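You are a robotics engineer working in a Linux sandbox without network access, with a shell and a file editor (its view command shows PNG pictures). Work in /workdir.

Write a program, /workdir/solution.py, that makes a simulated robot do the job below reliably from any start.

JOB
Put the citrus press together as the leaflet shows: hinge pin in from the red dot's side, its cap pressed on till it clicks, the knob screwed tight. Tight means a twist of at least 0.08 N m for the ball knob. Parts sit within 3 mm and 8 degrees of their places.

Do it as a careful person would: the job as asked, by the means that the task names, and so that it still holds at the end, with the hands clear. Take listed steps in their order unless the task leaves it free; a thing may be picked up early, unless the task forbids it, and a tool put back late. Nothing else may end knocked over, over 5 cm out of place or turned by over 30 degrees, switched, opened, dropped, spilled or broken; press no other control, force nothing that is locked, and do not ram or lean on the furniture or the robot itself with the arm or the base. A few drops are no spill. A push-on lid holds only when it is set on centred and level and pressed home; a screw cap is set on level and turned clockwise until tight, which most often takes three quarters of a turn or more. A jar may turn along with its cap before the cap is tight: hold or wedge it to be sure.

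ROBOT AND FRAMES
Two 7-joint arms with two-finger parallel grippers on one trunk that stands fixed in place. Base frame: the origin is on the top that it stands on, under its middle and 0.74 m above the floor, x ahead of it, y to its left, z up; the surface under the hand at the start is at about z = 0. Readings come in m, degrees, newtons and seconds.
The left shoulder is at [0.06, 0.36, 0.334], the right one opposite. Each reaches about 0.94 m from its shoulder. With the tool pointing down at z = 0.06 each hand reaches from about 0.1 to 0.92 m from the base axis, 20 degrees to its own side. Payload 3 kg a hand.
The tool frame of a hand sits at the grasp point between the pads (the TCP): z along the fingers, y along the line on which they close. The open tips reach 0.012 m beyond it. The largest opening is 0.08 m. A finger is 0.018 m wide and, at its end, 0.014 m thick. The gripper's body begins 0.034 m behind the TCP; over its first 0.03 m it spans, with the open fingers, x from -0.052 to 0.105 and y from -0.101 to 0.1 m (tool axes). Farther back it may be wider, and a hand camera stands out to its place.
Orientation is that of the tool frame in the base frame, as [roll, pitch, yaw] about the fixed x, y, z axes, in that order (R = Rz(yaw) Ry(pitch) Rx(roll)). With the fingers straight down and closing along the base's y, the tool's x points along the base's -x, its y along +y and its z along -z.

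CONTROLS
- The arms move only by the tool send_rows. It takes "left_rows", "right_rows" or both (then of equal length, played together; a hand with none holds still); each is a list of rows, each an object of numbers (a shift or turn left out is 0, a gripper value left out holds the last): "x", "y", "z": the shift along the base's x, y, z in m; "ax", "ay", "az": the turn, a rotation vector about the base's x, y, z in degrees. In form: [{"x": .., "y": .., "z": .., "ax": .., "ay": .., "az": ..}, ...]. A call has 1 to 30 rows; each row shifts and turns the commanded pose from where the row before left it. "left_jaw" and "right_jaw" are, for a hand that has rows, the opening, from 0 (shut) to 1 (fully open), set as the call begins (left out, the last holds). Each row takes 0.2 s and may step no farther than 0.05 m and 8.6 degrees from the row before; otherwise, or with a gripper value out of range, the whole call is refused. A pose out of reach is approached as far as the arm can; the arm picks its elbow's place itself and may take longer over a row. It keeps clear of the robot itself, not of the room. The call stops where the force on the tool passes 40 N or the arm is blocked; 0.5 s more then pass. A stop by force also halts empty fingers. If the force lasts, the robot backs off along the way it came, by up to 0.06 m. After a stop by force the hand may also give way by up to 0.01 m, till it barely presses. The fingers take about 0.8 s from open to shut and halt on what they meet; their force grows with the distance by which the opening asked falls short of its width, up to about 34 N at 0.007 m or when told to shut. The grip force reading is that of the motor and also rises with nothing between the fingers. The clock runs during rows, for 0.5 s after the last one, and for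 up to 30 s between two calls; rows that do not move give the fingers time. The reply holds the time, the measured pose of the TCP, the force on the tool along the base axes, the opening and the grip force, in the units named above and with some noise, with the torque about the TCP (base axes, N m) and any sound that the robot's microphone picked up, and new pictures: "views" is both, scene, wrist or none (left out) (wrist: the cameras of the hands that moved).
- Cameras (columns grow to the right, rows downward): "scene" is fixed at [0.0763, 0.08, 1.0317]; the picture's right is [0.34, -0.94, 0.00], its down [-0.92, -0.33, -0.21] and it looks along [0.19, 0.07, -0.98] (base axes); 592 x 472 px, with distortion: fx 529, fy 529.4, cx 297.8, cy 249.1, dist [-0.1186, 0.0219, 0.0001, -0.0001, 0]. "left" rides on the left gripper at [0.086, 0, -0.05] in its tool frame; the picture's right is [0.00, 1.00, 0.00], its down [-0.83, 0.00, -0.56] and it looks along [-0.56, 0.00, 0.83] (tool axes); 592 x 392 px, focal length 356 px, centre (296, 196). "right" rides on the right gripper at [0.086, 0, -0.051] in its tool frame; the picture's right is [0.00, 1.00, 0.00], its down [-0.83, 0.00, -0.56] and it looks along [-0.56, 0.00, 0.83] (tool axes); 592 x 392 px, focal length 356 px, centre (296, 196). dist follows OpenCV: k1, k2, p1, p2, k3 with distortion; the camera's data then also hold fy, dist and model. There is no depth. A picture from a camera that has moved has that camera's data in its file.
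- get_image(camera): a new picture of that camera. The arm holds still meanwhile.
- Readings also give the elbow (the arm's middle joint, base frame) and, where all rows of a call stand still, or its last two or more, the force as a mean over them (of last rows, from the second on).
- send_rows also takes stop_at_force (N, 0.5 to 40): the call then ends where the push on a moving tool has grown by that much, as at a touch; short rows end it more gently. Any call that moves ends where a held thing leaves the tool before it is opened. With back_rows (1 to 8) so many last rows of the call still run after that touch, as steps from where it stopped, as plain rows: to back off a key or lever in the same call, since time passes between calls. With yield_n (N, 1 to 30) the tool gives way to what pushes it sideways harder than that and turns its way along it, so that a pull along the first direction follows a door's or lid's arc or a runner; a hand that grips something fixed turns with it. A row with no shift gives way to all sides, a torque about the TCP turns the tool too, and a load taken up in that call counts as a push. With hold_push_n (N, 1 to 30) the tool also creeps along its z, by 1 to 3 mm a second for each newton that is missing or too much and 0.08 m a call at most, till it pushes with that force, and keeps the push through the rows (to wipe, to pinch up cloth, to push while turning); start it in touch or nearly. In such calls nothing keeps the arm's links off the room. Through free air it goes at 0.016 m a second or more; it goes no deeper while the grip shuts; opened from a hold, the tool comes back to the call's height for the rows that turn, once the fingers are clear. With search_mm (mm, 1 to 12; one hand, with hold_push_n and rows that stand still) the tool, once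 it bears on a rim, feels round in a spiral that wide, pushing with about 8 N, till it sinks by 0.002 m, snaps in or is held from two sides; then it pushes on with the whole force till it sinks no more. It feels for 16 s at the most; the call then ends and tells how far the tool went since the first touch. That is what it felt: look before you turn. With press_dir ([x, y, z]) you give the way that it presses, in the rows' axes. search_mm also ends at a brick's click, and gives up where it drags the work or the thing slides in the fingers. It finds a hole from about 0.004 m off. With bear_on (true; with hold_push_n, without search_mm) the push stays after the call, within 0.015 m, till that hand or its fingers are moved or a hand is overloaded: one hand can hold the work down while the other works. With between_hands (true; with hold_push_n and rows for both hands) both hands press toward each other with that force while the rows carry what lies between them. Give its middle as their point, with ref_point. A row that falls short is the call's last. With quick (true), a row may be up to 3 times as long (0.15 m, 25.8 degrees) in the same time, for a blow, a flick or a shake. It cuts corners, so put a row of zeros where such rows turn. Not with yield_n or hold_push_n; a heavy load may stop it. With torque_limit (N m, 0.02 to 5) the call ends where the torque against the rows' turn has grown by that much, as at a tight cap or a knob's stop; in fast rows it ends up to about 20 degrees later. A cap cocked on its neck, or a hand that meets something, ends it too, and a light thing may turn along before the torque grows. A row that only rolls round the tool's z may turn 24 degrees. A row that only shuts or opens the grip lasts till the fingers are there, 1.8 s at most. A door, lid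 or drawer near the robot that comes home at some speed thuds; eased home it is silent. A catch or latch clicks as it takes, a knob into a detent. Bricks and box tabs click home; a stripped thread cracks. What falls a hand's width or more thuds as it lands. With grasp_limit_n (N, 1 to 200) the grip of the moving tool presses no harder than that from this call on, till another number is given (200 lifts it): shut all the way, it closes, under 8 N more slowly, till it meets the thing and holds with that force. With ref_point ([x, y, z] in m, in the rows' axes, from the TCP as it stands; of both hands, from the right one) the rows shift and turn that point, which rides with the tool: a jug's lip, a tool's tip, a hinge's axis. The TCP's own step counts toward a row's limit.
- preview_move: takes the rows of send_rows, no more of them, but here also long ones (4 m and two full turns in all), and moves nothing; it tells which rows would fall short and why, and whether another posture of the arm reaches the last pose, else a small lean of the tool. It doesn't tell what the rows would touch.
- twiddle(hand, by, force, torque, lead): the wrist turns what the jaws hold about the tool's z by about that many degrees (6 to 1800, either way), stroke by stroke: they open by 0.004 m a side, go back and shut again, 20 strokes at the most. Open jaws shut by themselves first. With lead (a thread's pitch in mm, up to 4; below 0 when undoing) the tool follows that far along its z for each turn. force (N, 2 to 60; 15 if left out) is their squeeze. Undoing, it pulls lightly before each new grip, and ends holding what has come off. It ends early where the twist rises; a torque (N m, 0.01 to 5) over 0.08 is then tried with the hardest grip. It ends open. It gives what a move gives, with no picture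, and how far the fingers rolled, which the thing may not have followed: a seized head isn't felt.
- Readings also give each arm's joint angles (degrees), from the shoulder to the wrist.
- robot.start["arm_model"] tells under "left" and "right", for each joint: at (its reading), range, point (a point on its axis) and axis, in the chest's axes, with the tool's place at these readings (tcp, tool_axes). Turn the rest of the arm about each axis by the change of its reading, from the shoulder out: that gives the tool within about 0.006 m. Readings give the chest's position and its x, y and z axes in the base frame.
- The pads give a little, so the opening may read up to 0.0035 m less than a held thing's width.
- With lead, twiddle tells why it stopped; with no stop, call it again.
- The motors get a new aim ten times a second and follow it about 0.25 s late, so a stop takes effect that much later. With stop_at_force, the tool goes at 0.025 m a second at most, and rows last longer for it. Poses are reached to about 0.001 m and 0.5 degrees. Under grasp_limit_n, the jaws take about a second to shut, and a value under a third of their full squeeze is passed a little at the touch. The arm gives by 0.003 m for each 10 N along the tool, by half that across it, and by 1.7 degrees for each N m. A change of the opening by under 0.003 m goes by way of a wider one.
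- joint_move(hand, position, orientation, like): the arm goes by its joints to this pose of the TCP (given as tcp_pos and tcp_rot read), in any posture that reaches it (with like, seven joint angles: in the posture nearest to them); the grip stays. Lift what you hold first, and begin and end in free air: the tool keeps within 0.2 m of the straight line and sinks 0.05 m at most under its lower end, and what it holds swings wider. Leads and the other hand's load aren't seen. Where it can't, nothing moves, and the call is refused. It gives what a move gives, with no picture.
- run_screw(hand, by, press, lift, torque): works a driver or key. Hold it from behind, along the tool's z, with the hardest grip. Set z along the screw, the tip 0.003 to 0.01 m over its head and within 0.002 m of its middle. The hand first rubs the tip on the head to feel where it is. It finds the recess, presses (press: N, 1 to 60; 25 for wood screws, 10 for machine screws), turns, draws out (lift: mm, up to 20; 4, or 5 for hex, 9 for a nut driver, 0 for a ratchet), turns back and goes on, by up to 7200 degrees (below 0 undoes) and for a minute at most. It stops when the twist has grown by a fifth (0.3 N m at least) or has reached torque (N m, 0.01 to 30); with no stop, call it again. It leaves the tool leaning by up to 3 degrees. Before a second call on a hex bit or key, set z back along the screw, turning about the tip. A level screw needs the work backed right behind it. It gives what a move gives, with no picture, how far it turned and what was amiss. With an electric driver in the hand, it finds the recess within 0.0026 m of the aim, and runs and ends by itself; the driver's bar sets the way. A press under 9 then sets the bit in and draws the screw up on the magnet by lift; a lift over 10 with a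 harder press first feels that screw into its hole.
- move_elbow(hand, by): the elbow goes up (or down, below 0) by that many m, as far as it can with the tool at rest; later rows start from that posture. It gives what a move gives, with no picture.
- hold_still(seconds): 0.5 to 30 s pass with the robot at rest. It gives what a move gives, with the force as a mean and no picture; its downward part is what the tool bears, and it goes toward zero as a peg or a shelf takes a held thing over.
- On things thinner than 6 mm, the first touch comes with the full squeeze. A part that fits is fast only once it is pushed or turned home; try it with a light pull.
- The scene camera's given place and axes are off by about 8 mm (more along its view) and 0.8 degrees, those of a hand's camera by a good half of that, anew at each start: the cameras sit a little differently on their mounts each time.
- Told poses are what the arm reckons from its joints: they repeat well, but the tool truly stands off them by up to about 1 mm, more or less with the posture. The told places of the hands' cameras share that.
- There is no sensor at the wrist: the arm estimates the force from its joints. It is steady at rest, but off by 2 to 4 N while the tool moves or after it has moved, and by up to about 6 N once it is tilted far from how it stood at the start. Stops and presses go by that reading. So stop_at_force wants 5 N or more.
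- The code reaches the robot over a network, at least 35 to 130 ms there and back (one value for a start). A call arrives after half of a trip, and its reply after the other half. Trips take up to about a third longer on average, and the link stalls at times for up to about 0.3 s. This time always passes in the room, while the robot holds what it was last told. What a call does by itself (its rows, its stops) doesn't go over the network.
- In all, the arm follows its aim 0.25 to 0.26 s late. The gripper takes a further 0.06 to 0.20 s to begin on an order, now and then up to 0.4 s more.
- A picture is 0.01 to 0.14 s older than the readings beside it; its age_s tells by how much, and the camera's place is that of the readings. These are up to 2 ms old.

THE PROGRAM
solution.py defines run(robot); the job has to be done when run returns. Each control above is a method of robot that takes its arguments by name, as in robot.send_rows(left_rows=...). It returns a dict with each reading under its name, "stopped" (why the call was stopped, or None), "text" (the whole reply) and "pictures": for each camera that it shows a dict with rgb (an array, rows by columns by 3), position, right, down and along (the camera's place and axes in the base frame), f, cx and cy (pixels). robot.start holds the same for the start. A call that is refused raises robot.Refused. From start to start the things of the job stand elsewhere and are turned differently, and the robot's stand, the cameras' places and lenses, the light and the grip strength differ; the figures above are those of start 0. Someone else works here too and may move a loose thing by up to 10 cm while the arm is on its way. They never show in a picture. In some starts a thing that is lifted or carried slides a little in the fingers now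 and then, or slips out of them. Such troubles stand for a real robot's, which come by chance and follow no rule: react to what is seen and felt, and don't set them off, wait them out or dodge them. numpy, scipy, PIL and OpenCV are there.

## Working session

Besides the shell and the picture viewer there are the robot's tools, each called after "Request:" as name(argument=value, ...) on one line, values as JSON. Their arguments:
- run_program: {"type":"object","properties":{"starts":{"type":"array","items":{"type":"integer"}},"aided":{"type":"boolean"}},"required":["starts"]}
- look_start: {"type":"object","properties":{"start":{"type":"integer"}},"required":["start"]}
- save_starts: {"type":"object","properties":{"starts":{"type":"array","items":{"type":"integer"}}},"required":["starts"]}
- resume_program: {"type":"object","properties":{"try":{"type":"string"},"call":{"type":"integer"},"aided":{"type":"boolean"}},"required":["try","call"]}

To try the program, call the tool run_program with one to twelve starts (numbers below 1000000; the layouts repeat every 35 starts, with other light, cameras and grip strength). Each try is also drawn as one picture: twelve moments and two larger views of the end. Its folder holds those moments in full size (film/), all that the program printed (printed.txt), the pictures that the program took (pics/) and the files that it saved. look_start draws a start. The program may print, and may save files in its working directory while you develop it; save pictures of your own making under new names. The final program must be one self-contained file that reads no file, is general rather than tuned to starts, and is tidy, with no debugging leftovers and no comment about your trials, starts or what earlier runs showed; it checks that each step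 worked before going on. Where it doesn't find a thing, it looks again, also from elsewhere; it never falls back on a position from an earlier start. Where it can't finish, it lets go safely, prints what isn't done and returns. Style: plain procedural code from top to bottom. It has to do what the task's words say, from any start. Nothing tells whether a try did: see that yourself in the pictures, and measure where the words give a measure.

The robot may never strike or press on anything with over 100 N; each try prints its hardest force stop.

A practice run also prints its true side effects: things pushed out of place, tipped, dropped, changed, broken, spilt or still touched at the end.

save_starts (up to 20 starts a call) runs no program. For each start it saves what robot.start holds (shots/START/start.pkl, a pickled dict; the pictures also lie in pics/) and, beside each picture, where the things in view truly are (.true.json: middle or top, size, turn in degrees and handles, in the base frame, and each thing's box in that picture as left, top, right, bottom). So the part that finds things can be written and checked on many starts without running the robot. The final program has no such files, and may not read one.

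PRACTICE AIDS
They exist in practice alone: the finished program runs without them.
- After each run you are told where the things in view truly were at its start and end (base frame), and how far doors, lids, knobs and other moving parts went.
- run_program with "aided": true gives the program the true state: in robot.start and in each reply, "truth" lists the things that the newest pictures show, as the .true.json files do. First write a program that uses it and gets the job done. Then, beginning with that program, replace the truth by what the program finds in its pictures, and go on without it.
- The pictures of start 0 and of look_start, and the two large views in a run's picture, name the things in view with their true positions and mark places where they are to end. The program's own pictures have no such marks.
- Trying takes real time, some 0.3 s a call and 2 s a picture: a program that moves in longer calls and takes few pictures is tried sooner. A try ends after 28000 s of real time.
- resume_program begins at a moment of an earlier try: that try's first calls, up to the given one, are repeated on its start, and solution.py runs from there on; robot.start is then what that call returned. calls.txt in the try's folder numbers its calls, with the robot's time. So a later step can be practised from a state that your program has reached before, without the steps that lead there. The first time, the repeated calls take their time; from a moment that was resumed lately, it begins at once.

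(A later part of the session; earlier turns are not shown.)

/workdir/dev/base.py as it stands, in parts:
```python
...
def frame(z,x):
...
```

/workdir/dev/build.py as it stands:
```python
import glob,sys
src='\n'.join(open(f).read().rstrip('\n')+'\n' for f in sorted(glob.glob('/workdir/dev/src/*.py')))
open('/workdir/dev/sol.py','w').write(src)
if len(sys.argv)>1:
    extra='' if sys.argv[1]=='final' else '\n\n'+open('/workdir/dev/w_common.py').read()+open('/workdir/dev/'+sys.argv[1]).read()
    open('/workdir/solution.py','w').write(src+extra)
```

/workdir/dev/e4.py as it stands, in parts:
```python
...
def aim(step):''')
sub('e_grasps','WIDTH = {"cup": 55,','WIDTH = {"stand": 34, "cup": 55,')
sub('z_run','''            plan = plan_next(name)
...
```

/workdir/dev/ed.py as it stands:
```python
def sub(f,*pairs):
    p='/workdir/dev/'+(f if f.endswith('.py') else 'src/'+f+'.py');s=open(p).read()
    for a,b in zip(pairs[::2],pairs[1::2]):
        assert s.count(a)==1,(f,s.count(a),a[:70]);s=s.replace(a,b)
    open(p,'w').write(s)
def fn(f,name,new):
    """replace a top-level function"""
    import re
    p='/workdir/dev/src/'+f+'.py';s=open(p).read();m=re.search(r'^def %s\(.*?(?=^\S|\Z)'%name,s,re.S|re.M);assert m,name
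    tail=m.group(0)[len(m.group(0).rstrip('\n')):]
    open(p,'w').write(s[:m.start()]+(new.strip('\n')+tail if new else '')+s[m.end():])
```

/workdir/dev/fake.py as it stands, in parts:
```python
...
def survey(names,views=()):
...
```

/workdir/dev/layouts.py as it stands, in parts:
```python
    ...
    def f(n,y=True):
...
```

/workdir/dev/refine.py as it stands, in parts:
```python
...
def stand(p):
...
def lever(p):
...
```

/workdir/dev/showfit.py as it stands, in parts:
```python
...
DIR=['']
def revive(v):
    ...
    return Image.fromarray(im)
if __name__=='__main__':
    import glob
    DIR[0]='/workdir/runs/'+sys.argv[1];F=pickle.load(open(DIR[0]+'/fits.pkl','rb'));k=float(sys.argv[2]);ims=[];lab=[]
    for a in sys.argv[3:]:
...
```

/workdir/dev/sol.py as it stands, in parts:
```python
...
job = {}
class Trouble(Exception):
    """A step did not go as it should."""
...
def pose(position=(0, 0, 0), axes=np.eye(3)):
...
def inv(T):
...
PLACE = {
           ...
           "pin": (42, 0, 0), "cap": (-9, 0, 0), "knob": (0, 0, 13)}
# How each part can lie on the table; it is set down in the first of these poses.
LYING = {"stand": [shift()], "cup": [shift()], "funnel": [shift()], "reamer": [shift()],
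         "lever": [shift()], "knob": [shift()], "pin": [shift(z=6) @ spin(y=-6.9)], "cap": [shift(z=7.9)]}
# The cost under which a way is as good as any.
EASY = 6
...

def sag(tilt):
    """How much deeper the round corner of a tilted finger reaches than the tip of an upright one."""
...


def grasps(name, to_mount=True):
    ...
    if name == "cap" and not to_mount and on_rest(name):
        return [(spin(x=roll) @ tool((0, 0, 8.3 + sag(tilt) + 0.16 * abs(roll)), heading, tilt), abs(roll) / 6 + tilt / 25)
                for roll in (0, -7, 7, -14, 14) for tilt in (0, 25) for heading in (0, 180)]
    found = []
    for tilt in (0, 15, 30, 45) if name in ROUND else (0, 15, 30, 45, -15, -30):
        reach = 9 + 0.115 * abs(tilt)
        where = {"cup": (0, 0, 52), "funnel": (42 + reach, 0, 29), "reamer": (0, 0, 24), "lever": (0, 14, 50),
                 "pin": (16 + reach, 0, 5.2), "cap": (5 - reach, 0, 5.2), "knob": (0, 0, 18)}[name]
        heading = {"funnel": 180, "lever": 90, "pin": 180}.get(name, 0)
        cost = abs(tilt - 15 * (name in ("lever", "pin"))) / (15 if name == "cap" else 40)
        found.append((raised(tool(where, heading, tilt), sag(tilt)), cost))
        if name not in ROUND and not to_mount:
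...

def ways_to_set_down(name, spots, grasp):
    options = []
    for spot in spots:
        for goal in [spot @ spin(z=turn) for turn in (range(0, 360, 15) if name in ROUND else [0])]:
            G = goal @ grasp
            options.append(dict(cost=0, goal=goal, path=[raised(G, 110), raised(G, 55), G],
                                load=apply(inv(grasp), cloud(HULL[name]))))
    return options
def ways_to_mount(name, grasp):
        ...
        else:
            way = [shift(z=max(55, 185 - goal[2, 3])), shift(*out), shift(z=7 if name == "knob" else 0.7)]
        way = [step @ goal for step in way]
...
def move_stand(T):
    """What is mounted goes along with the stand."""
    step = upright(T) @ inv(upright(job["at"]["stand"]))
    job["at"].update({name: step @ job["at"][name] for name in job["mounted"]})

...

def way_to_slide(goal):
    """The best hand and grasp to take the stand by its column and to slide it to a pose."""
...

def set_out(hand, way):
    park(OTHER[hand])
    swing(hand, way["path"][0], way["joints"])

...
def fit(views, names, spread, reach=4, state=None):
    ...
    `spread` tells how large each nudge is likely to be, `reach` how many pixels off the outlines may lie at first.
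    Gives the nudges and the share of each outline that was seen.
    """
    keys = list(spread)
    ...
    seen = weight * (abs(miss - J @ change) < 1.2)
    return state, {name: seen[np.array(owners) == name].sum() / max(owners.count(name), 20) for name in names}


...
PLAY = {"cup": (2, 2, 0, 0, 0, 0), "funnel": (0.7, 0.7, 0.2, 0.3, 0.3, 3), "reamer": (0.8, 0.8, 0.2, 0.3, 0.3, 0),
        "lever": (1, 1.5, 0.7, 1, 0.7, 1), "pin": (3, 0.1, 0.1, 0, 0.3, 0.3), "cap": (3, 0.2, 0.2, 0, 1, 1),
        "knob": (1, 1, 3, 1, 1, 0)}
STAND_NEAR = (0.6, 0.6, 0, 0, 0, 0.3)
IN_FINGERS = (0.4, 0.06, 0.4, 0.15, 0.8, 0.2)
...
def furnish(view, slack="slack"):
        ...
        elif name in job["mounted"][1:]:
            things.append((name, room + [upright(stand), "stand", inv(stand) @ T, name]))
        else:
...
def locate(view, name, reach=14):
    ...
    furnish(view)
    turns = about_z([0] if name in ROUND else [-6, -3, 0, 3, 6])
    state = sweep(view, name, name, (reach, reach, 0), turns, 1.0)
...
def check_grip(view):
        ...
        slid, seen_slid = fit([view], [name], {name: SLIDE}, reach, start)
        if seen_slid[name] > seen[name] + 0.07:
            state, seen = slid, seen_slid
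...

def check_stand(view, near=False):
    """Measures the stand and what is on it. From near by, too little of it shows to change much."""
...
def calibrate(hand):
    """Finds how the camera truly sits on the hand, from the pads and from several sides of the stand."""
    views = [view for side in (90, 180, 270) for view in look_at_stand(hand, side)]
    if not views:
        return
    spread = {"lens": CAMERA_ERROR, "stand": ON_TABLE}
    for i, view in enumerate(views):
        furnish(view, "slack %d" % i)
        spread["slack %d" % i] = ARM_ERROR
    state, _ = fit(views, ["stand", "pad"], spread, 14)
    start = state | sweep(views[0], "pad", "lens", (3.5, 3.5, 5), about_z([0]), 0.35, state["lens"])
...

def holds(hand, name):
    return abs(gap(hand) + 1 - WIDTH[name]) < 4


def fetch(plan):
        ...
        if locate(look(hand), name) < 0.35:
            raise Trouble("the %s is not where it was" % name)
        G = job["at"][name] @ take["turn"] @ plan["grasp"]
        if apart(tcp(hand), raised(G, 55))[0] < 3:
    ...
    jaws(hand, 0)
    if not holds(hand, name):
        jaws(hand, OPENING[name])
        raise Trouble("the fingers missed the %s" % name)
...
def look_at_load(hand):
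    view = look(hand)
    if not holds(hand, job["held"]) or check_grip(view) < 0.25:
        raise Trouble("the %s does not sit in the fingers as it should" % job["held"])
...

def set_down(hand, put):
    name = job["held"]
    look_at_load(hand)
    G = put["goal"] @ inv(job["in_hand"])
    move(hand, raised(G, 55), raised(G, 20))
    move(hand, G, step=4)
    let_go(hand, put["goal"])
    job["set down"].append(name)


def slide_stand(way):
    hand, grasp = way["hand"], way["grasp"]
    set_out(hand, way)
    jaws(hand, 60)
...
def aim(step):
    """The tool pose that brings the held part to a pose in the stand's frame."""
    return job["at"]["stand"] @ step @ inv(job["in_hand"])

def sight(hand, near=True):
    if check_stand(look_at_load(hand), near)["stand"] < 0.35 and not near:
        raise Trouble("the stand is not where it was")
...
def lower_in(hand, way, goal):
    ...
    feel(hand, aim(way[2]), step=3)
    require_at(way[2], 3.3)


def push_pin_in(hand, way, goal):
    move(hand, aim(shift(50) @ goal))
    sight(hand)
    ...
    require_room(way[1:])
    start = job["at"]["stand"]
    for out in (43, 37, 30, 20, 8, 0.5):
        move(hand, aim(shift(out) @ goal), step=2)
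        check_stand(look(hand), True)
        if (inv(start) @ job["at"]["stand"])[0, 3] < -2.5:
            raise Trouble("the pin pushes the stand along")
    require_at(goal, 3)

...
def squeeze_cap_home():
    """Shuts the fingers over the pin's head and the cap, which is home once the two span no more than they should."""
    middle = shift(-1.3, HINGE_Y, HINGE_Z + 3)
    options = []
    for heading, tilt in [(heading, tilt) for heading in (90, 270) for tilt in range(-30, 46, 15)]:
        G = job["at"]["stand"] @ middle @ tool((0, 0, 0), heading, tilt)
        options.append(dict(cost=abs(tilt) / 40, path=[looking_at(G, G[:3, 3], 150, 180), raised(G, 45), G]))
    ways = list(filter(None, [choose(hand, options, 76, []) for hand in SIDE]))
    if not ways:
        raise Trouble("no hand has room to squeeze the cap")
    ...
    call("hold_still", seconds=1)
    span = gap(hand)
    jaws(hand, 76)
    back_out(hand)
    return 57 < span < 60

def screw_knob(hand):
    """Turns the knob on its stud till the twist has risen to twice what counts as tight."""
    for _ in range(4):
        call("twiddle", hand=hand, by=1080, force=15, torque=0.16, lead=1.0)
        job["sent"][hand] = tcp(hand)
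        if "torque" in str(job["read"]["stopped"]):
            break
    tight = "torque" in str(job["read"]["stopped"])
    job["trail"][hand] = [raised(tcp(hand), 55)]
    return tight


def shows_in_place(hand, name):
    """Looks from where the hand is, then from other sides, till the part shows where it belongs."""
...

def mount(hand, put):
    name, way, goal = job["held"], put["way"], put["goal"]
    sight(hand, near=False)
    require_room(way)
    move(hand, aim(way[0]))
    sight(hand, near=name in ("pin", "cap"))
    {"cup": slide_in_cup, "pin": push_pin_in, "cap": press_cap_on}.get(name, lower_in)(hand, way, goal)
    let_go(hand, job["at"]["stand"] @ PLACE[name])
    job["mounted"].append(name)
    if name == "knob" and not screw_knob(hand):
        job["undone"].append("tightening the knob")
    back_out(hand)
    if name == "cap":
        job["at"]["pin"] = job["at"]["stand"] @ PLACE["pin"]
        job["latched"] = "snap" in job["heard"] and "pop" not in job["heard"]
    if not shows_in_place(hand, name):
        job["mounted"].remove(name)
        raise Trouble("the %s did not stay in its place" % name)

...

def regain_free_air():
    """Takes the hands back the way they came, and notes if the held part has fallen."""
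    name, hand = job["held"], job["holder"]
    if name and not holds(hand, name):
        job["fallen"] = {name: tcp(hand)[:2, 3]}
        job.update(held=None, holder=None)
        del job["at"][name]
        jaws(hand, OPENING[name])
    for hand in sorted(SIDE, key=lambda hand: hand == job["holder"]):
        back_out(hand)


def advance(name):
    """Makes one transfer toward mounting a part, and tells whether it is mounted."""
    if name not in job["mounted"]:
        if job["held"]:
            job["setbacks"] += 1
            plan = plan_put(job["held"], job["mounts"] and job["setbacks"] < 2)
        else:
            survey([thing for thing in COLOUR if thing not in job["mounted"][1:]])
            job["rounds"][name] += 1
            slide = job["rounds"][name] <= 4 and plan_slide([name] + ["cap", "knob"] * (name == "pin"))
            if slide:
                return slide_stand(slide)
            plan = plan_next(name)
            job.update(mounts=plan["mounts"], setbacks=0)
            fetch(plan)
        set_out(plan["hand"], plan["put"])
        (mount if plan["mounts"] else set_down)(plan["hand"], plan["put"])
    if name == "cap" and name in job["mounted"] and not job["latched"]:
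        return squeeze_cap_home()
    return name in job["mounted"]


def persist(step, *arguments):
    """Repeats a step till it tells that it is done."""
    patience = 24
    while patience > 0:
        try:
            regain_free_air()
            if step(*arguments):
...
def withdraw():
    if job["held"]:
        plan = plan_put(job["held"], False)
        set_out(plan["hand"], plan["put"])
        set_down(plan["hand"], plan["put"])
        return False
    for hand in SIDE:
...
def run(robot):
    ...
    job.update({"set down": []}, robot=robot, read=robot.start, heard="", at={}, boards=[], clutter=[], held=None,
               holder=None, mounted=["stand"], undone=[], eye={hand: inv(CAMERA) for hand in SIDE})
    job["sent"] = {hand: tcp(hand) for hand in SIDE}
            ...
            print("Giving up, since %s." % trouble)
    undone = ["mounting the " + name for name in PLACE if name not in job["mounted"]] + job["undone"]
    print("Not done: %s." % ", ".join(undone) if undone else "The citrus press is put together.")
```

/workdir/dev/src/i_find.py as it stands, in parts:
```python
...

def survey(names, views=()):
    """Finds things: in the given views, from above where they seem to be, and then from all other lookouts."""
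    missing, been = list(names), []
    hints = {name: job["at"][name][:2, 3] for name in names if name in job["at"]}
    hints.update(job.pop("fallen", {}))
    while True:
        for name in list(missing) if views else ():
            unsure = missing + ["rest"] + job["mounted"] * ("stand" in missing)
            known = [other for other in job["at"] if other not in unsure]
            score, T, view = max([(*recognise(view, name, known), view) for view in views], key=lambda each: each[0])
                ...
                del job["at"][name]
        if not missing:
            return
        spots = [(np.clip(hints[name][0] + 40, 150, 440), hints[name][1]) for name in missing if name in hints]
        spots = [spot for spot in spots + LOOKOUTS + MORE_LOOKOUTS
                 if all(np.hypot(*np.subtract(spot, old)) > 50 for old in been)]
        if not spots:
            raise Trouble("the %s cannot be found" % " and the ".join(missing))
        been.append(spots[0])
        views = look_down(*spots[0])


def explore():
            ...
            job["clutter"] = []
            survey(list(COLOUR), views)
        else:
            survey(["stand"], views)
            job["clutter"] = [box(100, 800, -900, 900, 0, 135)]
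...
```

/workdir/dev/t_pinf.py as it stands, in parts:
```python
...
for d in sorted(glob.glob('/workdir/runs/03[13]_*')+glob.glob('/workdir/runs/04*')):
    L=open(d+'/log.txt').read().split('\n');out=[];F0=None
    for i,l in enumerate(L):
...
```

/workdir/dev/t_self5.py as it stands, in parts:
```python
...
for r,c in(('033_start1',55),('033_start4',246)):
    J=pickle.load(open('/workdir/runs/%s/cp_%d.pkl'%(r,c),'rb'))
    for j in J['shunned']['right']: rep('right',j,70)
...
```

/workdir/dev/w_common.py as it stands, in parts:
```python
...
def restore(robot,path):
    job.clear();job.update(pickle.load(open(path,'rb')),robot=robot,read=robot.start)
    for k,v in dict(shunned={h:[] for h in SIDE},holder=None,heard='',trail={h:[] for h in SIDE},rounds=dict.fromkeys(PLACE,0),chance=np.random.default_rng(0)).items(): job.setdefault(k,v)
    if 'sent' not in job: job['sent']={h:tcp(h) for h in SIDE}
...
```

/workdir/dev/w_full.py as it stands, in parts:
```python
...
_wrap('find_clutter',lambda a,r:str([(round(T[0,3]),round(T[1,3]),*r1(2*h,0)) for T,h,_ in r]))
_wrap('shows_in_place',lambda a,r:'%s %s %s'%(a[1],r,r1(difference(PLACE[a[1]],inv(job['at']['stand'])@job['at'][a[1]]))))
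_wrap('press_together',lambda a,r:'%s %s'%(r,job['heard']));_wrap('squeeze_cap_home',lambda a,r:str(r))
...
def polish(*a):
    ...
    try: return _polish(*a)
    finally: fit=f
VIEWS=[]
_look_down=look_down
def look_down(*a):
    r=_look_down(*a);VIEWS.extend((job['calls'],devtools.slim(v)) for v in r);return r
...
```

```bash
cd /workdir/dev; python3 - <<'EOF'
from ed import *
# --- fit: total of matched points
sub('g_fit','''    Gives the nudges and the share of each outline that was seen.
''','''    Gives the nudges and the share of each outline that was seen, with the count of all "points" seen.
''','''    return state, {name: seen[np.array(owners) == name].sum() / max(owners.count(name), 20) for name in names}
''','''    shares = {name: seen[np.array(owners) == name].sum() / max(owners.count(name), 20) for name in names}
    return state, dict(shares, points=seen.sum())
''')
sub('h_see','''        "knob": (1, 1, 3, 1, 1, 0)}
''','''        "knob": (2.5, 1, 3, 1, 1, 0)}
HINGED = (1.5, 0.3, 0.1, 0.1, 0.4, 1)
ASKEW = (8, 8, 8, 12, 12, 12)
''','"lever": (1, 1.5, 0.7, 1, 0.7, 1)','"lever": (1.5, 2, 0.5, 0.7, 0.7, 1)',
'''[upright(stand), "stand", inv(stand) @ T, name]''','''[upright(stand), "stand", inv(upright(stand)) @ stand @ PLACE[name], name]''',
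'''        if seen_slid[name] > seen[name] + 0.07:''','''        if seen_slid[name] > seen[name] + 0.07 and seen_slid["points"] > seen["points"] + 5:''')
sub('h_see','''            things.append((name, room + [upright(stand), "stand", inv(upright(stand)) @ stand @ PLACE[name], name]))
''','''            place = inv(upright(stand)) @ stand @ PLACE[name]
            things.append((name, room + [upright(stand), "stand", place, name]))
''')
fn('h_see','check_stand','''
def furnish_all(views):
    """Furnishes views, and gives how far the arm may have been off at each."""
    for i, view in enumerate(views):
        furnish(view, "slack %d" % i)
    return {"slack %d" % i: ARM_ERROR for i in range(len(views))}


def check_stand(*views, near=False):
    """Measures the stand and what is on it. From near by, too little of it shows to change much."""
    names = job["mounted"]
    if not near:
        job["at"]["stand"] = upright(job["at"]["stand"])
    spread = dict(furnish_all(views), stand=STAND_NEAR if near else ON_TABLE)
    spread.update({name: HINGED if name == "lever" and "pin" in names else PLAY[name] for name in names[1:]})
    state, seen = fit(views, names, spread, 7)
    if not near and seen["stand"] < 0.6:
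        start = sweep(views[-1], "stand", "stand", (12, 12, 0), about_z(np.arange(-6, 7, 1.5)), 1)
        moved, seen_moved = fit(views, names, spread, state=start)
        if seen_moved["stand"] > seen["stand"] + 0.08:
            state, seen = moved, seen_moved
    adopt(views[-1], state, names)
    return seen
''')
sub('h_see','''    spread = {"lens": CAMERA_ERROR, "stand": ON_TABLE}
    for i, view in enumerate(views):
        furnish(view, "slack %d" % i)
        spread["slack %d" % i] = ARM_ERROR
''','''    spread = dict(furnish_all(views), lens=CAMERA_ERROR, stand=ON_TABLE)
''')
sub('j_steps','check_stand(look_at_load(hand), near)','check_stand(look_at_load(hand), near=near)','check_stand(look(hand), True)','check_stand(look(hand), near=True)')
EOF
python3 build.py
cat > t_ins.py <<'EOF'
"""refit the stand views of a run from the true prior: t_ins.py RUN call... (uses checkpoint before the call)"""
import sys,glob,pickle,re
from offline import *
import showfit
from montage import montage
def views_of(d):
    showfit.DIR[0]=d;V={}
    for views,*_ in pickle.load(open(d+'/fits.pkl','rb')):
        for v in views: V[int(re.findall(r'\d+',v['file'])[0])]=v
    return V
def load_cp(d,call):
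    c=max(int(re.findall(r'\d+',f)[-1]) for f in glob.glob(d+'/cp_*.pkl') if int(re.findall(r'\d+',f)[-1])<call)
    job.clear();job.update(pickle.load(open(d+'/cp_%d.pkl'%c,'rb')))
def stand_of(v):
    return v['tool']@inv(job['eye'][v['hand']])@resolve([c for n,c in v['things'] if n=='stand'][0],{})[0]
def rel(n): return np.round(np.concatenate(difference(PLACE[n],inv(job['at']['stand'])@job['at'][n])),1).tolist()
if __name__=='__main__':
    d='/workdir/runs/'+sys.argv[1];V=views_of(d);name=sys.argv[2]
    for grp in sys.argv[3:]:
        calls=[int(c) for c in grp.split(',')];load_cp(d,calls[0]);vs=[showfit.revive(V[c]) for c in calls]
        job['at']['stand']=stand_of(vs[-1]);job['mounted']=['stand']+list(PLACE)[:list(PLACE).index(name)+1]
        for n in job['mounted'][1:]: job['at'][n]=job['at']['stand']@PLACE[n]
        seen=check_stand(*vs);print(grp,{k:round(float(x),2) for k,x in seen.items()},rel(name))
EOF
python3 t_ins.py 040_start21 lever 184 248 270 272 276 281 284 270,272 272,276 276,281 281,284 270,272,276 272,276,281,284
```

```text
184 {'stand': 0.79, 'cup': 0.0, 'funnel': 0.89, 'reamer': 0.72, 'lever': 0.65, 'points': 633.95} [-0.9, -0.3, -0.1, -0.1, -0.2, -0.7]
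248 {'stand': 0.66, 'cup': 0.89, 'funnel': 0.8, 'reamer': 0.52, 'lever': 0.68, 'points': 749.48} [-1.7, 2.9, -0.3, 0.5, -1.0, -0.9]
270 {'stand': 0.67, 'cup': 0.81, 'funnel': 0.78, 'reamer': 0.6, 'lever': 0.63, 'points': 730.63} [-2.5, 2.0, -0.3, 0.6, -1.0, -1.0]
272 {'stand': 0.73, 'cup': 0.62, 'funnel': 0.9, 'reamer': 0.68, 'lever': 0.33, 'points': 619.66} [-1.1, 1.0, -0.0, -0.2, -0.0, -0.0]
276 {'stand': 0.7, 'cup': 0.81, 'funnel': 0.86, 'reamer': 0.81, 'lever': 0.71, 'points': 830.53} [-2.5, 2.3, 0.2, -0.2, 0.2, -1.5]
281 {'stand': 0.75, 'cup': 0.35, 'funnel': 0.86, 'reamer': 0.72, 'lever': 0.33, 'points': 690.4} [-1.5, 2.2, 0.0, 0.2, -0.1, -0.1]
284 {'stand': 0.74, 'cup': 0.0, 'funnel': 0.88, 'reamer': 0.58, 'lever': 0.73, 'points': 784.82} [-2.6, 2.2, -0.1, -0.1, 0.2, -1.6]
270,272 {'stand': 0.7, 'cup': 0.84, 'funnel': 0.84, 'reamer': 0.75, 'lever': 0.66, 'points': 1442.27} [-2.9, 1.8, -0.3, 0.4, -0.7, -2.1]
272,276 {'stand': 0.73, 'cup': 0.95, 'funnel': 0.88, 'reamer': 0.78, 'lever': 0.72, 'points': 1549.91} [-3.2, 2.6, -0.2, -0.0, 0.0, -2.0]
276,281 {'stand': 0.74, 'cup': 0.93, 'funnel': 0.88, 'reamer': 0.79, 'lever': 0.68, 'points': 1676.18} [-3.2, 2.5, -0.3, -0.0, 0.2, -1.9]
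281,284 {'stand': 0.76, 'cup': 0.35, 'funnel': 0.87, 'reamer': 0.69, 'lever': 0.42, 'points': 1382.3} [-2.4, 2.4, 0.0, 0.2, 0.4, -0.6]
270,272,276 {'stand': 0.71, 'cup': 0.86, 'funnel': 0.84, 'reamer': 0.8, 'lever': 0.71, 'points': 2298.64} [-3.3, 2.6, -0.4, 0.2, -0.1, -2.2]
272,276,281,284 {'stand': 0.74, 'cup': 0.94, 'funnel': 0.87, 'reamer': 0.73, 'lever': 0.72, 'points': 3215.01} [-3.4, 2.6, -0.5, 0.2, 0.1, -2.1]
```

```bash
cd /workdir/dev; cat > t_fp.py <<'EOF'
from t_ins import *
names=list(PLACE)
for d in sorted(glob.glob('/workdir/runs/040_*'))[int(sys.argv[1])::2]:
    L=open(d+'/log.txt').read().split('\n')
    if not any('shows_in_place' in l for l in L): continue
    V=views_of(d);last=None;out=[]
    for l in L:
        m=re.match(r'#(\d+).*(shows_in_place/look|look_at_stand/look)',l)
        if m: last=int(m.group(1))
        m=re.match(r'  >> shows_in_place (\w+) True',l)
        if m:
            k=names.index(m.group(1));v=showfit.revive(V[last]);load_cp(d,last)
            job['at']['stand']=stand_of(v);job['mounted']=['stand']+names[:k+1]
            for n in names[:k+2]: job['at'][n]=job['at']['stand']@PLACE[n]
            a=check_stand(v)[names[k]];r=rel(names[k]);t='%s %.2f'%(names[k],a)+(str(r[:3]) if k>2 else '')
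            if k<6:
                job['mounted'].append(names[k+1]);t+=' (no %s %.2f)'%(names[k+1],check_stand(v)[names[k+1]])
            out.append(t)
    print(d[-7:],*out,sep=' | ')
EOF
(python3 t_fp.py 0 > o1.txt & python3 t_fp.py 1 > o2.txt; wait); cat o1.txt o2.txt
```

```text
start15 | cup 0.83 (no funnel 0.21) | funnel 0.82 (no reamer 0.40) | reamer 0.78 (no lever 0.21) | lever 0.80[0.0, 0.6, 0.2] (no pin 0.25) | pin 0.52[0.1, 0.0, -0.0] (no cap 0.04) | cap 0.97[-0.0, 0.0, -0.0] (no knob 0.33) | knob 0.74[-1.4, -0.4, -0.7]
start17 | cup 0.91 (no funnel 0.15) | funnel 0.82 (no reamer 0.23) | reamer 0.71 (no lever 0.19) | lever 0.70[-0.0, 0.7, -0.1] (no pin 0.22) | pin 0.47[0.4, 0.0, 0.0] (no cap 0.07) | cap 0.98[0.0, -0.0, -0.0] (no knob 0.00) | knob 0.87[0.0, -0.0, -0.1]
start19 | cup 0.89 (no funnel 0.12) | funnel 0.85 (no reamer 0.23) | reamer 0.52 (no lever 0.15) | lever 0.65[-0.2, -0.4, -0.0] (no pin 0.01) | pin 0.72[0.3, 0.0, -0.0] (no cap 0.12) | cap 0.82[1.0, 0.0, -0.0] (no knob 0.18)
start21 | cup 0.89 (no funnel 0.18) | funnel 0.80 (no reamer 0.23) | reamer 0.72 (no lever 0.16) | lever 0.65[-0.9, -0.3, -0.1] (no pin 0.03)
start23 | cup 0.69 (no funnel 0.14) | funnel 0.83 (no reamer 0.35)
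start25 | cup 0.87 (no funnel 0.16) | funnel 0.80 (no reamer 0.22) | reamer 0.66 (no lever 0.15) | lever 0.87[0.2, 0.1, -0.0] (no pin 0.25) | pin 0.50[0.1, -0.0, 0.0] (no cap 0.03) | cap 0.13[-0.7, 88.5, 55.0] (no knob 0.02)
start16 | cup 0.91 (no funnel 0.11) | funnel 0.86 (no reamer 0.31) | reamer 0.78 (no lever 0.19) | lever 0.70[-0.3, -0.2, 0.1] (no pin 0.18) | pin 0.46[-0.1, 0.0, -0.0] (no cap 0.07) | cap 0.96[-0.0, -0.0, -0.0] (no knob 0.00)
start20 | cup 0.93 (no funnel 0.16) | funnel 0.84 (no reamer 0.33) | reamer 0.73 (no lever 0.14) | lever 0.81[-0.9, 0.8, 0.0] (no pin 0.08) | pin 0.39[-0.2, 0.0, -0.0] (no cap 0.06) | cap 0.97[0.1, 0.0, -0.0] (no knob 0.14)
start22 | cup 0.90 (no funnel 0.12) | funnel 0.87 (no reamer 0.34)
start26 | cup 0.93 (no funnel 0.17) | funnel 0.84 (no reamer 0.28) | reamer 0.54 (no lever 0.13) | lever 0.80[-1.0, 0.6, 0.0] (no pin 0.21) | pin 0.39[0.2, -0.0, 0.0] (no cap 0.04) | cap 0.98[0.1, 0.0, -0.0] (no knob 0.00)
```

```bash
cd /workdir/dev; python3 - <<'EOF'
from ed import *
# ---- grasps
sub('e_grasps','''        return [(spin(x=roll) @ tool((0, 0, 8.3 + sag(tilt) + 0.16 * abs(roll)), heading, tilt), abs(roll) / 6 + tilt / 25)
                for roll in (0, -7, 7, -14, 14) for tilt in (0, 25) for heading in (0, 180)]
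    found = []
    for tilt in (0, 15, 30, 45) if name in ROUND else (0, 15, 30, 45, -15, -30):
''','''        return [(spin(x=roll) @ tool((0, 0, 8.8 + 0.085 * tilt + 0.16 * abs(roll)), heading, tilt),
                 abs(roll) / 6 + tilt / 15) for roll in (0, -7, 7, -14, 14) for tilt in (0, 25) for heading in (0, 180)]
    found = []
    for tilt in (0, 15, 30, 45) if name in ROUND and to_mount else (0, 15, 30, 45, -15, -30):
''','"reamer": (0, 0, 24), "lever"','"reamer": (0, 0, 17.5), "lever"',
'''        cost = abs(tilt - 15 * (name in ("lever", "pin"))) / (15 if name == "cap" else 40)
''','''        cost = abs(tilt - 15 * (name in ("lever", "pin"))) / (15 if name == "cap" else 40) + (tilt < 0)
''',
'''shift(*out), shift(z=7 if name == "knob" else 0.7)]''','''shift(*out), shift(z=LET_GO.get(name, 0.7))]''',
'''# How each part can lie''','''# The knob is let go on its thread, the reamer just inside the funnel's rim, where the fingers still have room.
LET_GO = {"knob": 7, "reamer": 7.5}
# How each part can lie''',
'''LYING = {"stand": [shift()], "cup": [shift()], "funnel": [shift()], "reamer": [shift()],
         "lever": [shift()], "knob": [shift()], "pin": [shift(z=6) @ spin(y=-6.9)], "cap": [shift(z=7.9)]}
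''','''LYING = {"stand": [shift()], "cup": [shift()], "funnel": [shift()], "reamer": [shift()], "lever": [shift()],
         "pin": [shift(z=6) @ spin(y=-6.9)], "cap": [shift(z=7.9)],
         "knob": [shift(), shift(z=13.6) @ spin(y=72.7) @ shift(z=-15.9)]}
''','''def sag(tilt):''','''def on_stand(name):
    return name in job["mounted"] or name in job["at"] and name != job["held"] and job["at"][name][2, 3] > 45


def sag(tilt):''',
'''    """What is mounted goes along with the stand."""''','''    """What is on the stand goes along with it."""''',
'''job["at"][name] for name in job["mounted"]})''','''job["at"][name] for name in job["at"] if on_stand(name)})''')
fn('e_grasps','way_to_slide','''
def hinge_grasps():
    """Tool poses, in the stand's frame, that take the pin's head and the cap between the fingers."""
    return [(tool((-1.3, HINGE_Y, HINGE_Z + 3), heading, tilt), abs(tilt) / 40)
            for heading in (90, 270) for tilt in range(-30, 46, 15)]


def way_to_slide(goal):
    """The best hand and grasp to take the stand by its column and to slide it to a pose."""
    S, options = job["at"]["stand"], []
    holds = [(tool((0, HINGE_Y, height), heading, tilt), cost) for height, heading, tilt, cost in
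             [(137, 90, 0, 0), (137, 270, 0, 0), (134, 0, 0, 1), (134, 180, 0, 1), (110, 270, 60, 2)]]
    for grasp, cost in hinge_grasps() if "cap" in job["checked"] else holds:
        G = S @ grasp
        approach = [looking_at(G, apply(S, MIDDLE["stand"]), 230, 200), G @ shift(z=-55), G]
        slide = [between(S, goal, share / 4) @ grasp for share in range(1, 5)] + [goal @ grasp @ shift(z=-55)]
        squeeze = hand_cost(dict(path=approach), wide(), []) + hand_cost(dict(path=slide), wide(), job["mounted"])
        options.append(dict(cost=cost, hand_cost=squeeze, path=approach + slide, grasp=grasp, goal=goal))
    ways = filter(None, [choose(hand, options, wide(), job["mounted"], 14) for hand in SIDE])
    return min(ways, key=lambda way: way["cost"], default=None)


def wide():
    """The opening with which the fingers go over the stand's column."""
    return 76 if "cap" in job["mounted"] else 60
''')
# ---- seeing
fn('h_see','look_at_stand','''
def look_at_stand(side, hands):
    """A picture of the stand with the camera toward one side, by the first of the hands that gets there."""
    middle = apply(job["at"]["stand"], MIDDLE["stand"])
    poses = [(looking_at(tool((0, 0, 0), side + turn, tilt), middle, 250, 200), abs(turn) / 30 + abs(tilt - 15) / 30)
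             for turn in (-40, -20, 0, 20, 40) for tilt in (-15, 0, 15, 30, 45)]
    for hand in hands:
        if visit(hand, poses):
            return [look(hand)]
    return []


def seat(name):
    """The frame in which a part's place is reckoned: the stand's, but the knob follows the play of the lever."""
    return job["at"]["lever"] @ inv(PLACE["lever"]) if name == "knob" else job["at"]["stand"]


def in_place(name):
    """The lever's eye has to be in line with the holes in the cheeks."""
    step, turn = difference(PLACE[name], inv(seat(name)) @ job["at"][name])
    return np.linalg.norm(step) < 3 and np.linalg.norm(turn) < 6 and (name != "lever" or abs(step[1]) < 1.4)


def find_askew(views, name):
    """Measures a part that lies on the stand somewhere near its place, and tells whether there is one."""
    spread = dict(furnish_all(views), **{name: ASKEW})
    turns = [(a, b, c) for a in (-16, -8, 0, 8, 16) for b in (-16, -8, 0, 8, 16)
             for c in ((-24, -12, 0, 12, 24) if name == "funnel" else (0,))]
    starts = [sweep(view, name, name, (10, 10, 10), turns, 2, np.array([0, 0, 6, 0, 0, 0])) for view in views[-2:]]
    state, seen = max([fit(views, [name], spread, 5, start) for start in starts + [None]], key=lambda f: f[1]["points"])
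    adopt(views[-1], state, [name])
    return seen[name] > 0.5


def inspect(name, first_views=()):
    """Looks at the stand from several sides till a part shows in its place.

    If it does not, it counts as not mounted, and its pose is kept only if it lies askew on the stand.
    """
    job["mounted"] += [name] * (name not in job["mounted"])
    job["at"][name], views = seat(name) @ PLACE[name], []
    for side in (None, 180, 90, 270, 0):
        for view in first_views if side is None else look_at_stand(side, sorted(SIDE, key=parked)):
            seen = check_stand(view)
            if seen["stand"] < 0.35:
                raise Trouble("the stand is not where it was")
            views.append(view)
            if seen[name] > 0.48 and in_place(name):
                return True
    askew = views and name in ("funnel", "reamer", "lever") and find_askew(views, name)
    if not (askew and in_place(name)):
        job["mounted"].remove(name)
    if not askew:
        del job["at"][name]
    return name in job["mounted"]
''')
sub('h_see','for view in look_at_stand(hand, side)]','for view in look_at_stand(side, [hand])]',
'about_z([0] if name in ROUND else [-6, -3, 0, 3, 6])','about_z([0] if name in ROUND else [-6, -3, 0, 3, 6])')
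# ---- finding
sub('i_find','''def survey(names, views=()):
    """Finds things: in the given views, from above where they seem to be, and then from all other lookouts."""
    missing, been = list(names), []
    hints = {name: job["at"][name][:2, 3] for name in names if name in job["at"]}
''','''def survey(needed, others=(), views=()):
    """Finds things: in the given views, from above where they seem to be, and then from all other lookouts."""
    missing, been = [name for name in COLOUR if name in needed or name in others], []
    hints = {name: job["at"][name][:2, 3] for name in missing if name in job["at"]}
''','''        if not missing:
            return
        spots''','''        spots''','''        if not spots:
            raise Trouble("the %s cannot be found" % " and the ".join(missing))
        been.append(spots[0])
        views = look_down(*spots[0])
''','''        if not spots or not missing:
            break
        been.append(spots[0])
        views = look_down(*spots[0])
    for name in set(missing) & set(needed):
        raise Trouble("the %s cannot be found" % name)
''','survey(list(COLOUR), views)','survey(["stand"], COLOUR, views)','survey(["stand"], views)','survey(["stand"], (), views)',
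'''            unsure = missing + ["rest"] + job["mounted"] * ("stand" in missing)
''','''            unsure = missing + ["rest"] + [part for part in job["at"] if on_stand(part) and "stand" in missing]
''')
# ---- steps
sub('j_steps','''def holds(hand, name):
    return abs(gap(hand) + 1 - WIDTH[name]) < 4
''','''def holds(hand):
    return gap(hand) > 2.5
''','''            raise Trouble("the %s is not where it was" % name)
        G = job''','''            if on_stand(name):
                del job["at"][name]
            raise Trouble("the %s is not where it was" % name)
        G = job''','''    if not holds(hand, name):
        jaws(hand, OPENING''','''    if abs(gap(hand) + 1 - WIDTH[name]) > 4:
        jaws(hand, OPENING''','''    if not holds(hand, job["held"]) or check_grip''','''    if not holds(hand) or check_grip''')
fn('j_steps','set_down','''
def set_down(hand, put):
    """Lowers the held part by feel, since it may reach lower than it seems."""
    name = job["held"]
    check_grip(look(hand))
    G = put["goal"] @ inv(job["in_hand"])
    move(hand, raised(G, 55), raised(G, 30))
    feel(hand, G, step=3)
    if not holds(hand):
        raise Trouble("the %s left the fingers" % name)
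    let_go(hand, put["goal"])
    job["set down"].append(name)
''')
sub('j_steps','''    set_out(hand, way)
    jaws(hand, 60)
''','''    set_out(hand, way)
    jaws(hand, wide())
''','''    finally:
        jaws(hand, 60)
''','''    finally:
        jaws(hand, wide())
        doubt_lever()
''','''def slide_stand(way):''','''def doubt_lever():
    """Till the pin is in, the lever lies loose and may have shifted."""
    if job["checked"][-1:] == ["lever"]:
        job["checked"].pop()


def slide_stand(way):''','''    """The tool pose that brings the held part to a pose in the stand's frame."""
    return job["at"]["stand"] @ step''','''    """The tool pose that brings the held part to a pose in the frame of its seat."""
    return seat(job["held"]) @ step''',
'''    require_at(way[2], 3.3)
''','''    require_at(way[2], 3.3)
    if job["held"] == "knob":
        centred = job["at"]["stand"] @ way[2] @ inv(job["in_hand"])
        move(hand, pose((*centred[:2, 3], tcp(hand)[2, 3]), centred[:3, :3]), step=1)
''','''    start = job["at"]["stand"]
    for out in (43, 37, 30, 20, 8, 0.5):
        move(hand, aim(shift(out) @ goal), step=2)
        check_stand(look(hand), near=True)
        if (inv(start) @ job["at"]["stand"])[0, 3] < -2.5:
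            raise Trouble("the pin pushes the stand along")
''','''    start, at_rest = job["at"]["stand"], reading(hand, "ft_force")
    for out in (43, 37, 31, 25, 16, 8, 0.5):
        move(hand, aim(shift(out) @ goal), step=2)
        seen = check_stand(look(hand), near=True)["stand"]
        load = (reading(hand, "ft_force") - at_rest) @ start[:3, 0]
        if out > 1 and (load > 5.5 or seen < 0.18 or (inv(start) @ job["at"]["stand"])[0, 3] < -2.5):
            doubt_lever()
            raise Trouble("the pin is blocked")
''','''    middle = shift(-1.3, HINGE_Y, HINGE_Z + 3)
    options = []
    for heading, tilt in [(heading, tilt) for heading in (90, 270) for tilt in range(-30, 46, 15)]:
        G = job["at"]["stand"] @ middle @ tool((0, 0, 0), heading, tilt)
        options.append(dict(cost=abs(tilt) / 40, path=[looking_at(G, G[:3, 3], 150, 180), raised(G, 45), G]))
    ways = list(filter(None, [choose(hand, options, 76, []) for hand in SIDE]))
''','''    options = []
    for grasp, cost in hinge_grasps():
        G = job["at"]["stand"] @ grasp
        options.append(dict(cost=cost, path=[looking_at(G, G[:3, 3], 150, 180), raised(G, 45), G]))
    ways = list(filter(None, [choose(hand, options, wide(), []) for hand in SIDE]))
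''','''    set_out(hand, way)
    jaws(hand, 76)
''','''    set_out(hand, way)
    jaws(hand, wide())
''','''    span = gap(hand)
    jaws(hand, 76)
''','''    span = gap(hand)
    jaws(hand, wide())
''')
fn('j_steps','screw_knob','''
def screw_knob(hand):
    """Turns the knob on its stud till the twist has risen to twice what counts as tight."""
    for _ in range(5):
        call("twiddle", hand=hand, by=1080, force=15, torque=0.16, lead=1.0)
        job["sent"][hand], job["trail"][hand] = tcp(hand), [raised(tcp(hand), 55)]
        if "torque" in str(job["read"]["stopped"]):
            return True
    return False
''')
fn('j_steps','shows_in_place','''
def confirm(name, first_views=()):
    """Counts a part as done once it shows in its place and, if it is the cap or the knob, is fast."""
    if not inspect(name, first_views):
        raise Trouble("the %s is not in its place" % name)
    if name == "cap" and name not in job["fast"] and squeeze_cap_home():
        job["fast"].append(name)
    if name in ("cap", "knob") and name not in job["fast"]:
        raise Trouble("the %s is not fast" % name)
    job["checked"].append(name)
''')
fn('j_steps','mount','''
def mount(hand, put):
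    name, way, goal = job["held"], put["way"], put["goal"]
    job["attempts"] += 1
    sight(hand, near=False)
    require_room(way)
    move(hand, aim(way[0]))
    sight(hand, near=name in ("pin", "cap"))
    {"cup": slide_in_cup, "pin": push_pin_in, "cap": press_cap_on}.get(name, lower_in)(hand, way, goal)
    let_go(hand, seat(name) @ PLACE[name])
    job["mounted"].append(name)
    if name == "knob" and screw_knob(hand):
        job["fast"].append(name)
    back_out(hand)
    if name == "cap" and "snap" in job["heard"] and "pop" not in job["heard"]:
        job["fast"].append(name)
    confirm(name, [look(hand)])
''')
fn('z_run','regain_free_air','''
def regain_free_air():
    """Takes the hands back the way they came, and notes if the held part has fallen."""
    name, hand = job["held"], job["holder"]
    if name:
        jaws(hand, 0)
    if name and not holds(hand):
        job["fallen"] = {name: tcp(hand)[:2, 3]}
        job.update(held=None, holder=None)
        del job["at"][name]
    for hand in sorted(SIDE, key=lambda hand: hand == job["holder"]):
        back_out(hand)


def deliver(plan):
    set_out(plan["hand"], plan["put"])
    (mount if plan["mounts"] else set_down)(plan["hand"], plan["put"])


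def recover(name):
    """Looks for a part that has gone out of sight: on the stand, and then on the table."""
    survey(["stand"])
    try:
        confirm(name)
    except Trouble:
        if name in job["at"]:
            raise
        survey([name])


def transfer(name):
    """Takes a part to its place, or first takes it or the stand to where that is easier."""
    loose = [part for part in PLACE if not on_stand(part)]
    survey(["stand"] + [name] * (name in loose), loose)
    job["rounds"][name] += 1
    later = list(PLACE)[list(PLACE).index(name) + 1:] if name in ("lever", "pin") else []
    slide = job["rounds"][name] <= 4 and name in loose and plan_slide([name] + [p for p in later if p in job["at"]])
    if slide:
        slide_stand(slide)
    else:
        plan = plan_next(name)
        job.update(mounts=plan["mounts"], attempts=0)
        fetch(plan)
        deliver(plan)
''')
fn('z_run','advance','''
def advance(last):
    """Goes on with the first part that is not done, and tells whether all are done up to the last one."""
    name = next(part for part in PLACE if part not in job["checked"])
    if job["held"]:
        deliver(plan_put(job["held"], job["held"] == name and job["mounts"] and job["attempts"] < 2))
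    elif name in job["mounted"] or name not in job["at"]:
        recover(name)
    else:
        transfer(name)
    return last in job["checked"]
''')
sub('z_run','''        plan = plan_put(job["held"], False)
        set_out(plan["hand"], plan["put"])
        set_down(plan["hand"], plan["put"])
''','''        deliver(plan_put(job["held"], False))
''','mounted=["stand"], undone=[],','mounted=["stand"], checked=[], fast=[],',
'''    undone = ["mounting the " + name for name in PLACE if name not in job["mounted"]] + job["undone"]
''','''    undone = ["mounting the " + name for name in PLACE if name not in job["checked"]]
''','patience = 24','patience = 30')
sub('w_full.py','''_wrap('shows_in_place',lambda a,r:'%s %s %s'%(a[1],r,r1(difference(PLACE[a[1]],inv(job['at']['stand'])@job['at'][a[1]]))))''',
'''_wrap('inspect',lambda a,r:'%s %s %s'%(a[0],r,a[0] in job['at'] and r1(difference(PLACE[a[0]],inv(seat(a[0]))@job['at'][a[0]]))))''')
sub('w_common.py',"rounds=dict.fromkeys(PLACE,0),","checked=job['mounted'][1:],fast=['cap'],attempts=0,rounds=dict.fromkeys(PLACE,0),")
sub('offline.py',"job['mounted']=['stand']","job['mounted']=['stand'];job['checked']=[];job['fast']=[]")
EOF
python3 build.py; cat fake.py
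```

```text
"""Kinematic stand-in for the robot: exercises planning and routing without vision."""
import sys,time,pickle,sol,offline,layouts
from sol import *
class Refused(Exception): pass
class Fake:
    Refused=Refused
    def __init__(s):
        s.J={'left':np.array([-9.7,-14,-0.4,131.8,-0.3,62.3,-9.9]),'right':np.array([36.7,1.9,4.6,111.9,-0.2,66.1,41.4])}
        s.T={h:tool_poses(h,s.J[h])[0] for h in SIDE};s.gap={h:80 for h in SIDE};s.hops=0;s.start=s.reply();s.odd=[]
    def reply(s,**k):
        r=dict(stopped=None,text='',heard='snap')
        for h in SIDE:
            r[h+'_tcp_pos']=s.T[h][:3,3]/1e3;r[h+'_tcp_rot']=Rotation.from_matrix(s.T[h][:3,:3]).as_euler('xyz',degrees=True)
            r[h+'_joint angles']=s.J[h];r[h+'_finger_gap']=s.gap[h]/1e3;r[h+'_ft_force']=np.zeros(3)
        return r|k
    def joint_move(s,hand,position,orientation,like):
        s.J[hand]=np.array(like);s.T[hand]=pose(np.array(position)*1e3,Rotation.from_euler('xyz',orientation,degrees=True).as_matrix());s.hops+=1
        return s.reply()
    def send_rows(s,**k):
        for h in SIDE:
            moved=False
            for r in k.get(h+'_rows',[]):
                v=np.array(list(r.values()));T=s.T[h];s.T[h]=pose(T[:3,3]+v[:3]*1e3,spin(*v[3:])[:3,:3]@T[:3,:3])
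                if v.any():
                    o=postures(h,s.T[h])
                    if len(o):
                        n=o[((o-s.J[h])**2).sum(1).argmin()]
                        if abs(n-s.J[h]).max()>30: s.odd.append('jump')
                        s.J[h]=n
                    else: s.odd.append('reach')
            if h+'_jaw' in k: s.gap[h]=max(k[h+'_jaw']*80,STATE['width'])
        return s.reply()
    def hold_still(s,seconds): return s.reply()
    def twiddle(s,**k): return s.reply(stopped='torque')
STATE={'width':0};OUT=[]
def patch(name,before):
    f=getattr(sol,name)
    def g(*a): before(*a);return f(*a)
    setattr(sol,name,g)
def tag(p): return '%s%d'%(p['hand'][0],offline.tilt_of(p['grasp']))
patch('fetch',lambda p:(STATE.update(width=WIDTH[p['name']]-1),OUT.append('%s:%s/%.0f'%(p['name'][:3] if p['mounts'] else p['name'][:3].upper(),tag(p),p['cost']))))
patch('slide_stand',lambda w:(STATE.update(width=33),OUT.append('SLIDE%s%s'%(tag(w),np.round([*(w['goal']-job['at']['stand'])[:2,3],difference(job['at']['stand'],w['goal'])[1][2]]).astype(int).tolist()))))
sol.look=lambda hand:dict(hand=hand);sol.locate=lambda *a:1;sol.check_grip=lambda v:1
class Ones(dict):
    def __missing__(s,k): return 1
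sol.check_stand=lambda *a:Ones();sol.press_together=lambda *a:job.update(heard='snap') or True
def survey(names,views=()):
    for n in ['stand',names[-1]]: look_down(np.clip(job['at'][n][0,3]+40,150,440),job['at'][n][1,3])
sol.survey=survey
def go(start,jiggle=0):
    def explore():
        keep=dict(job);offline.setup(start);truth=dict(job);job.clear();job.update(keep)
        job.update(at={},boards=[],clutter=[box(100,800,-900,900,0,280)])
        n=sum(len(look_down(*spot)) for spot in LOOKOUTS)
        job.update({k:truth[k] for k in('at','boards','table')});job['clutter']=[box(100,800,-900,900,0,135)]
        if jiggle:
            rng=np.random.default_rng(jiggle*100+start)
            for _ in range(200):
                name=rng.choice(['stand','stand','cup','funnel','reamer','lever','knob']);a=rng.uniform(0,7);T=shift(*rng.uniform(50,100)*np.array([np.cos(a),np.sin(a)]))@job['at'][name]
                c=job['clutter'];job['clutter']=[];ok=T[0,3]>60 and clearance(apply(T,cloud(HULL[name])),obstacles([name])[1:]+arm_foot('left')).min()>12;job['clutter']=c
                if ok: job['at'][name]=T;OUT.append('(%s>%d,%d)'%(name,T[0,3],T[1,3]));break
        cal=[sum(len(look_at_stand(h,side)) for side in(90,180,270)) for h in sorted(SIDE,key=parked)]
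        if n<5 or min(cal)<3: OUT.append('views %d %s'%(n,cal))
        job['clutter']=[];return True
    def say(t):
        if 'together' in t: return
        OUT.append('['+t.replace('Trying again, since ','')+']')
        pickle.dump({k:v for k,v in job.items() if k!='robot'},open('st_%d_%d.pkl'%(start,jiggle),'wb'))
        if OUT.count(OUT[-1])>1 and 'room' in t or OUT.count(OUT[-1])>3: raise KeyboardInterrupt
    sol.explore=explore;sol.print=say
    OUT.clear();r=Fake();t0=time.process_time()
    try: sol.run(r)
    except KeyboardInterrupt: pass
    print('%2d'%start,*OUT,'hops',r.hops,*set(r.odd),'%.0fs'%(time.process_time()-t0),flush=True)
if __name__=='__main__':
    for a in sys.argv[1:]: go(*map(int,a.split(':')))
```

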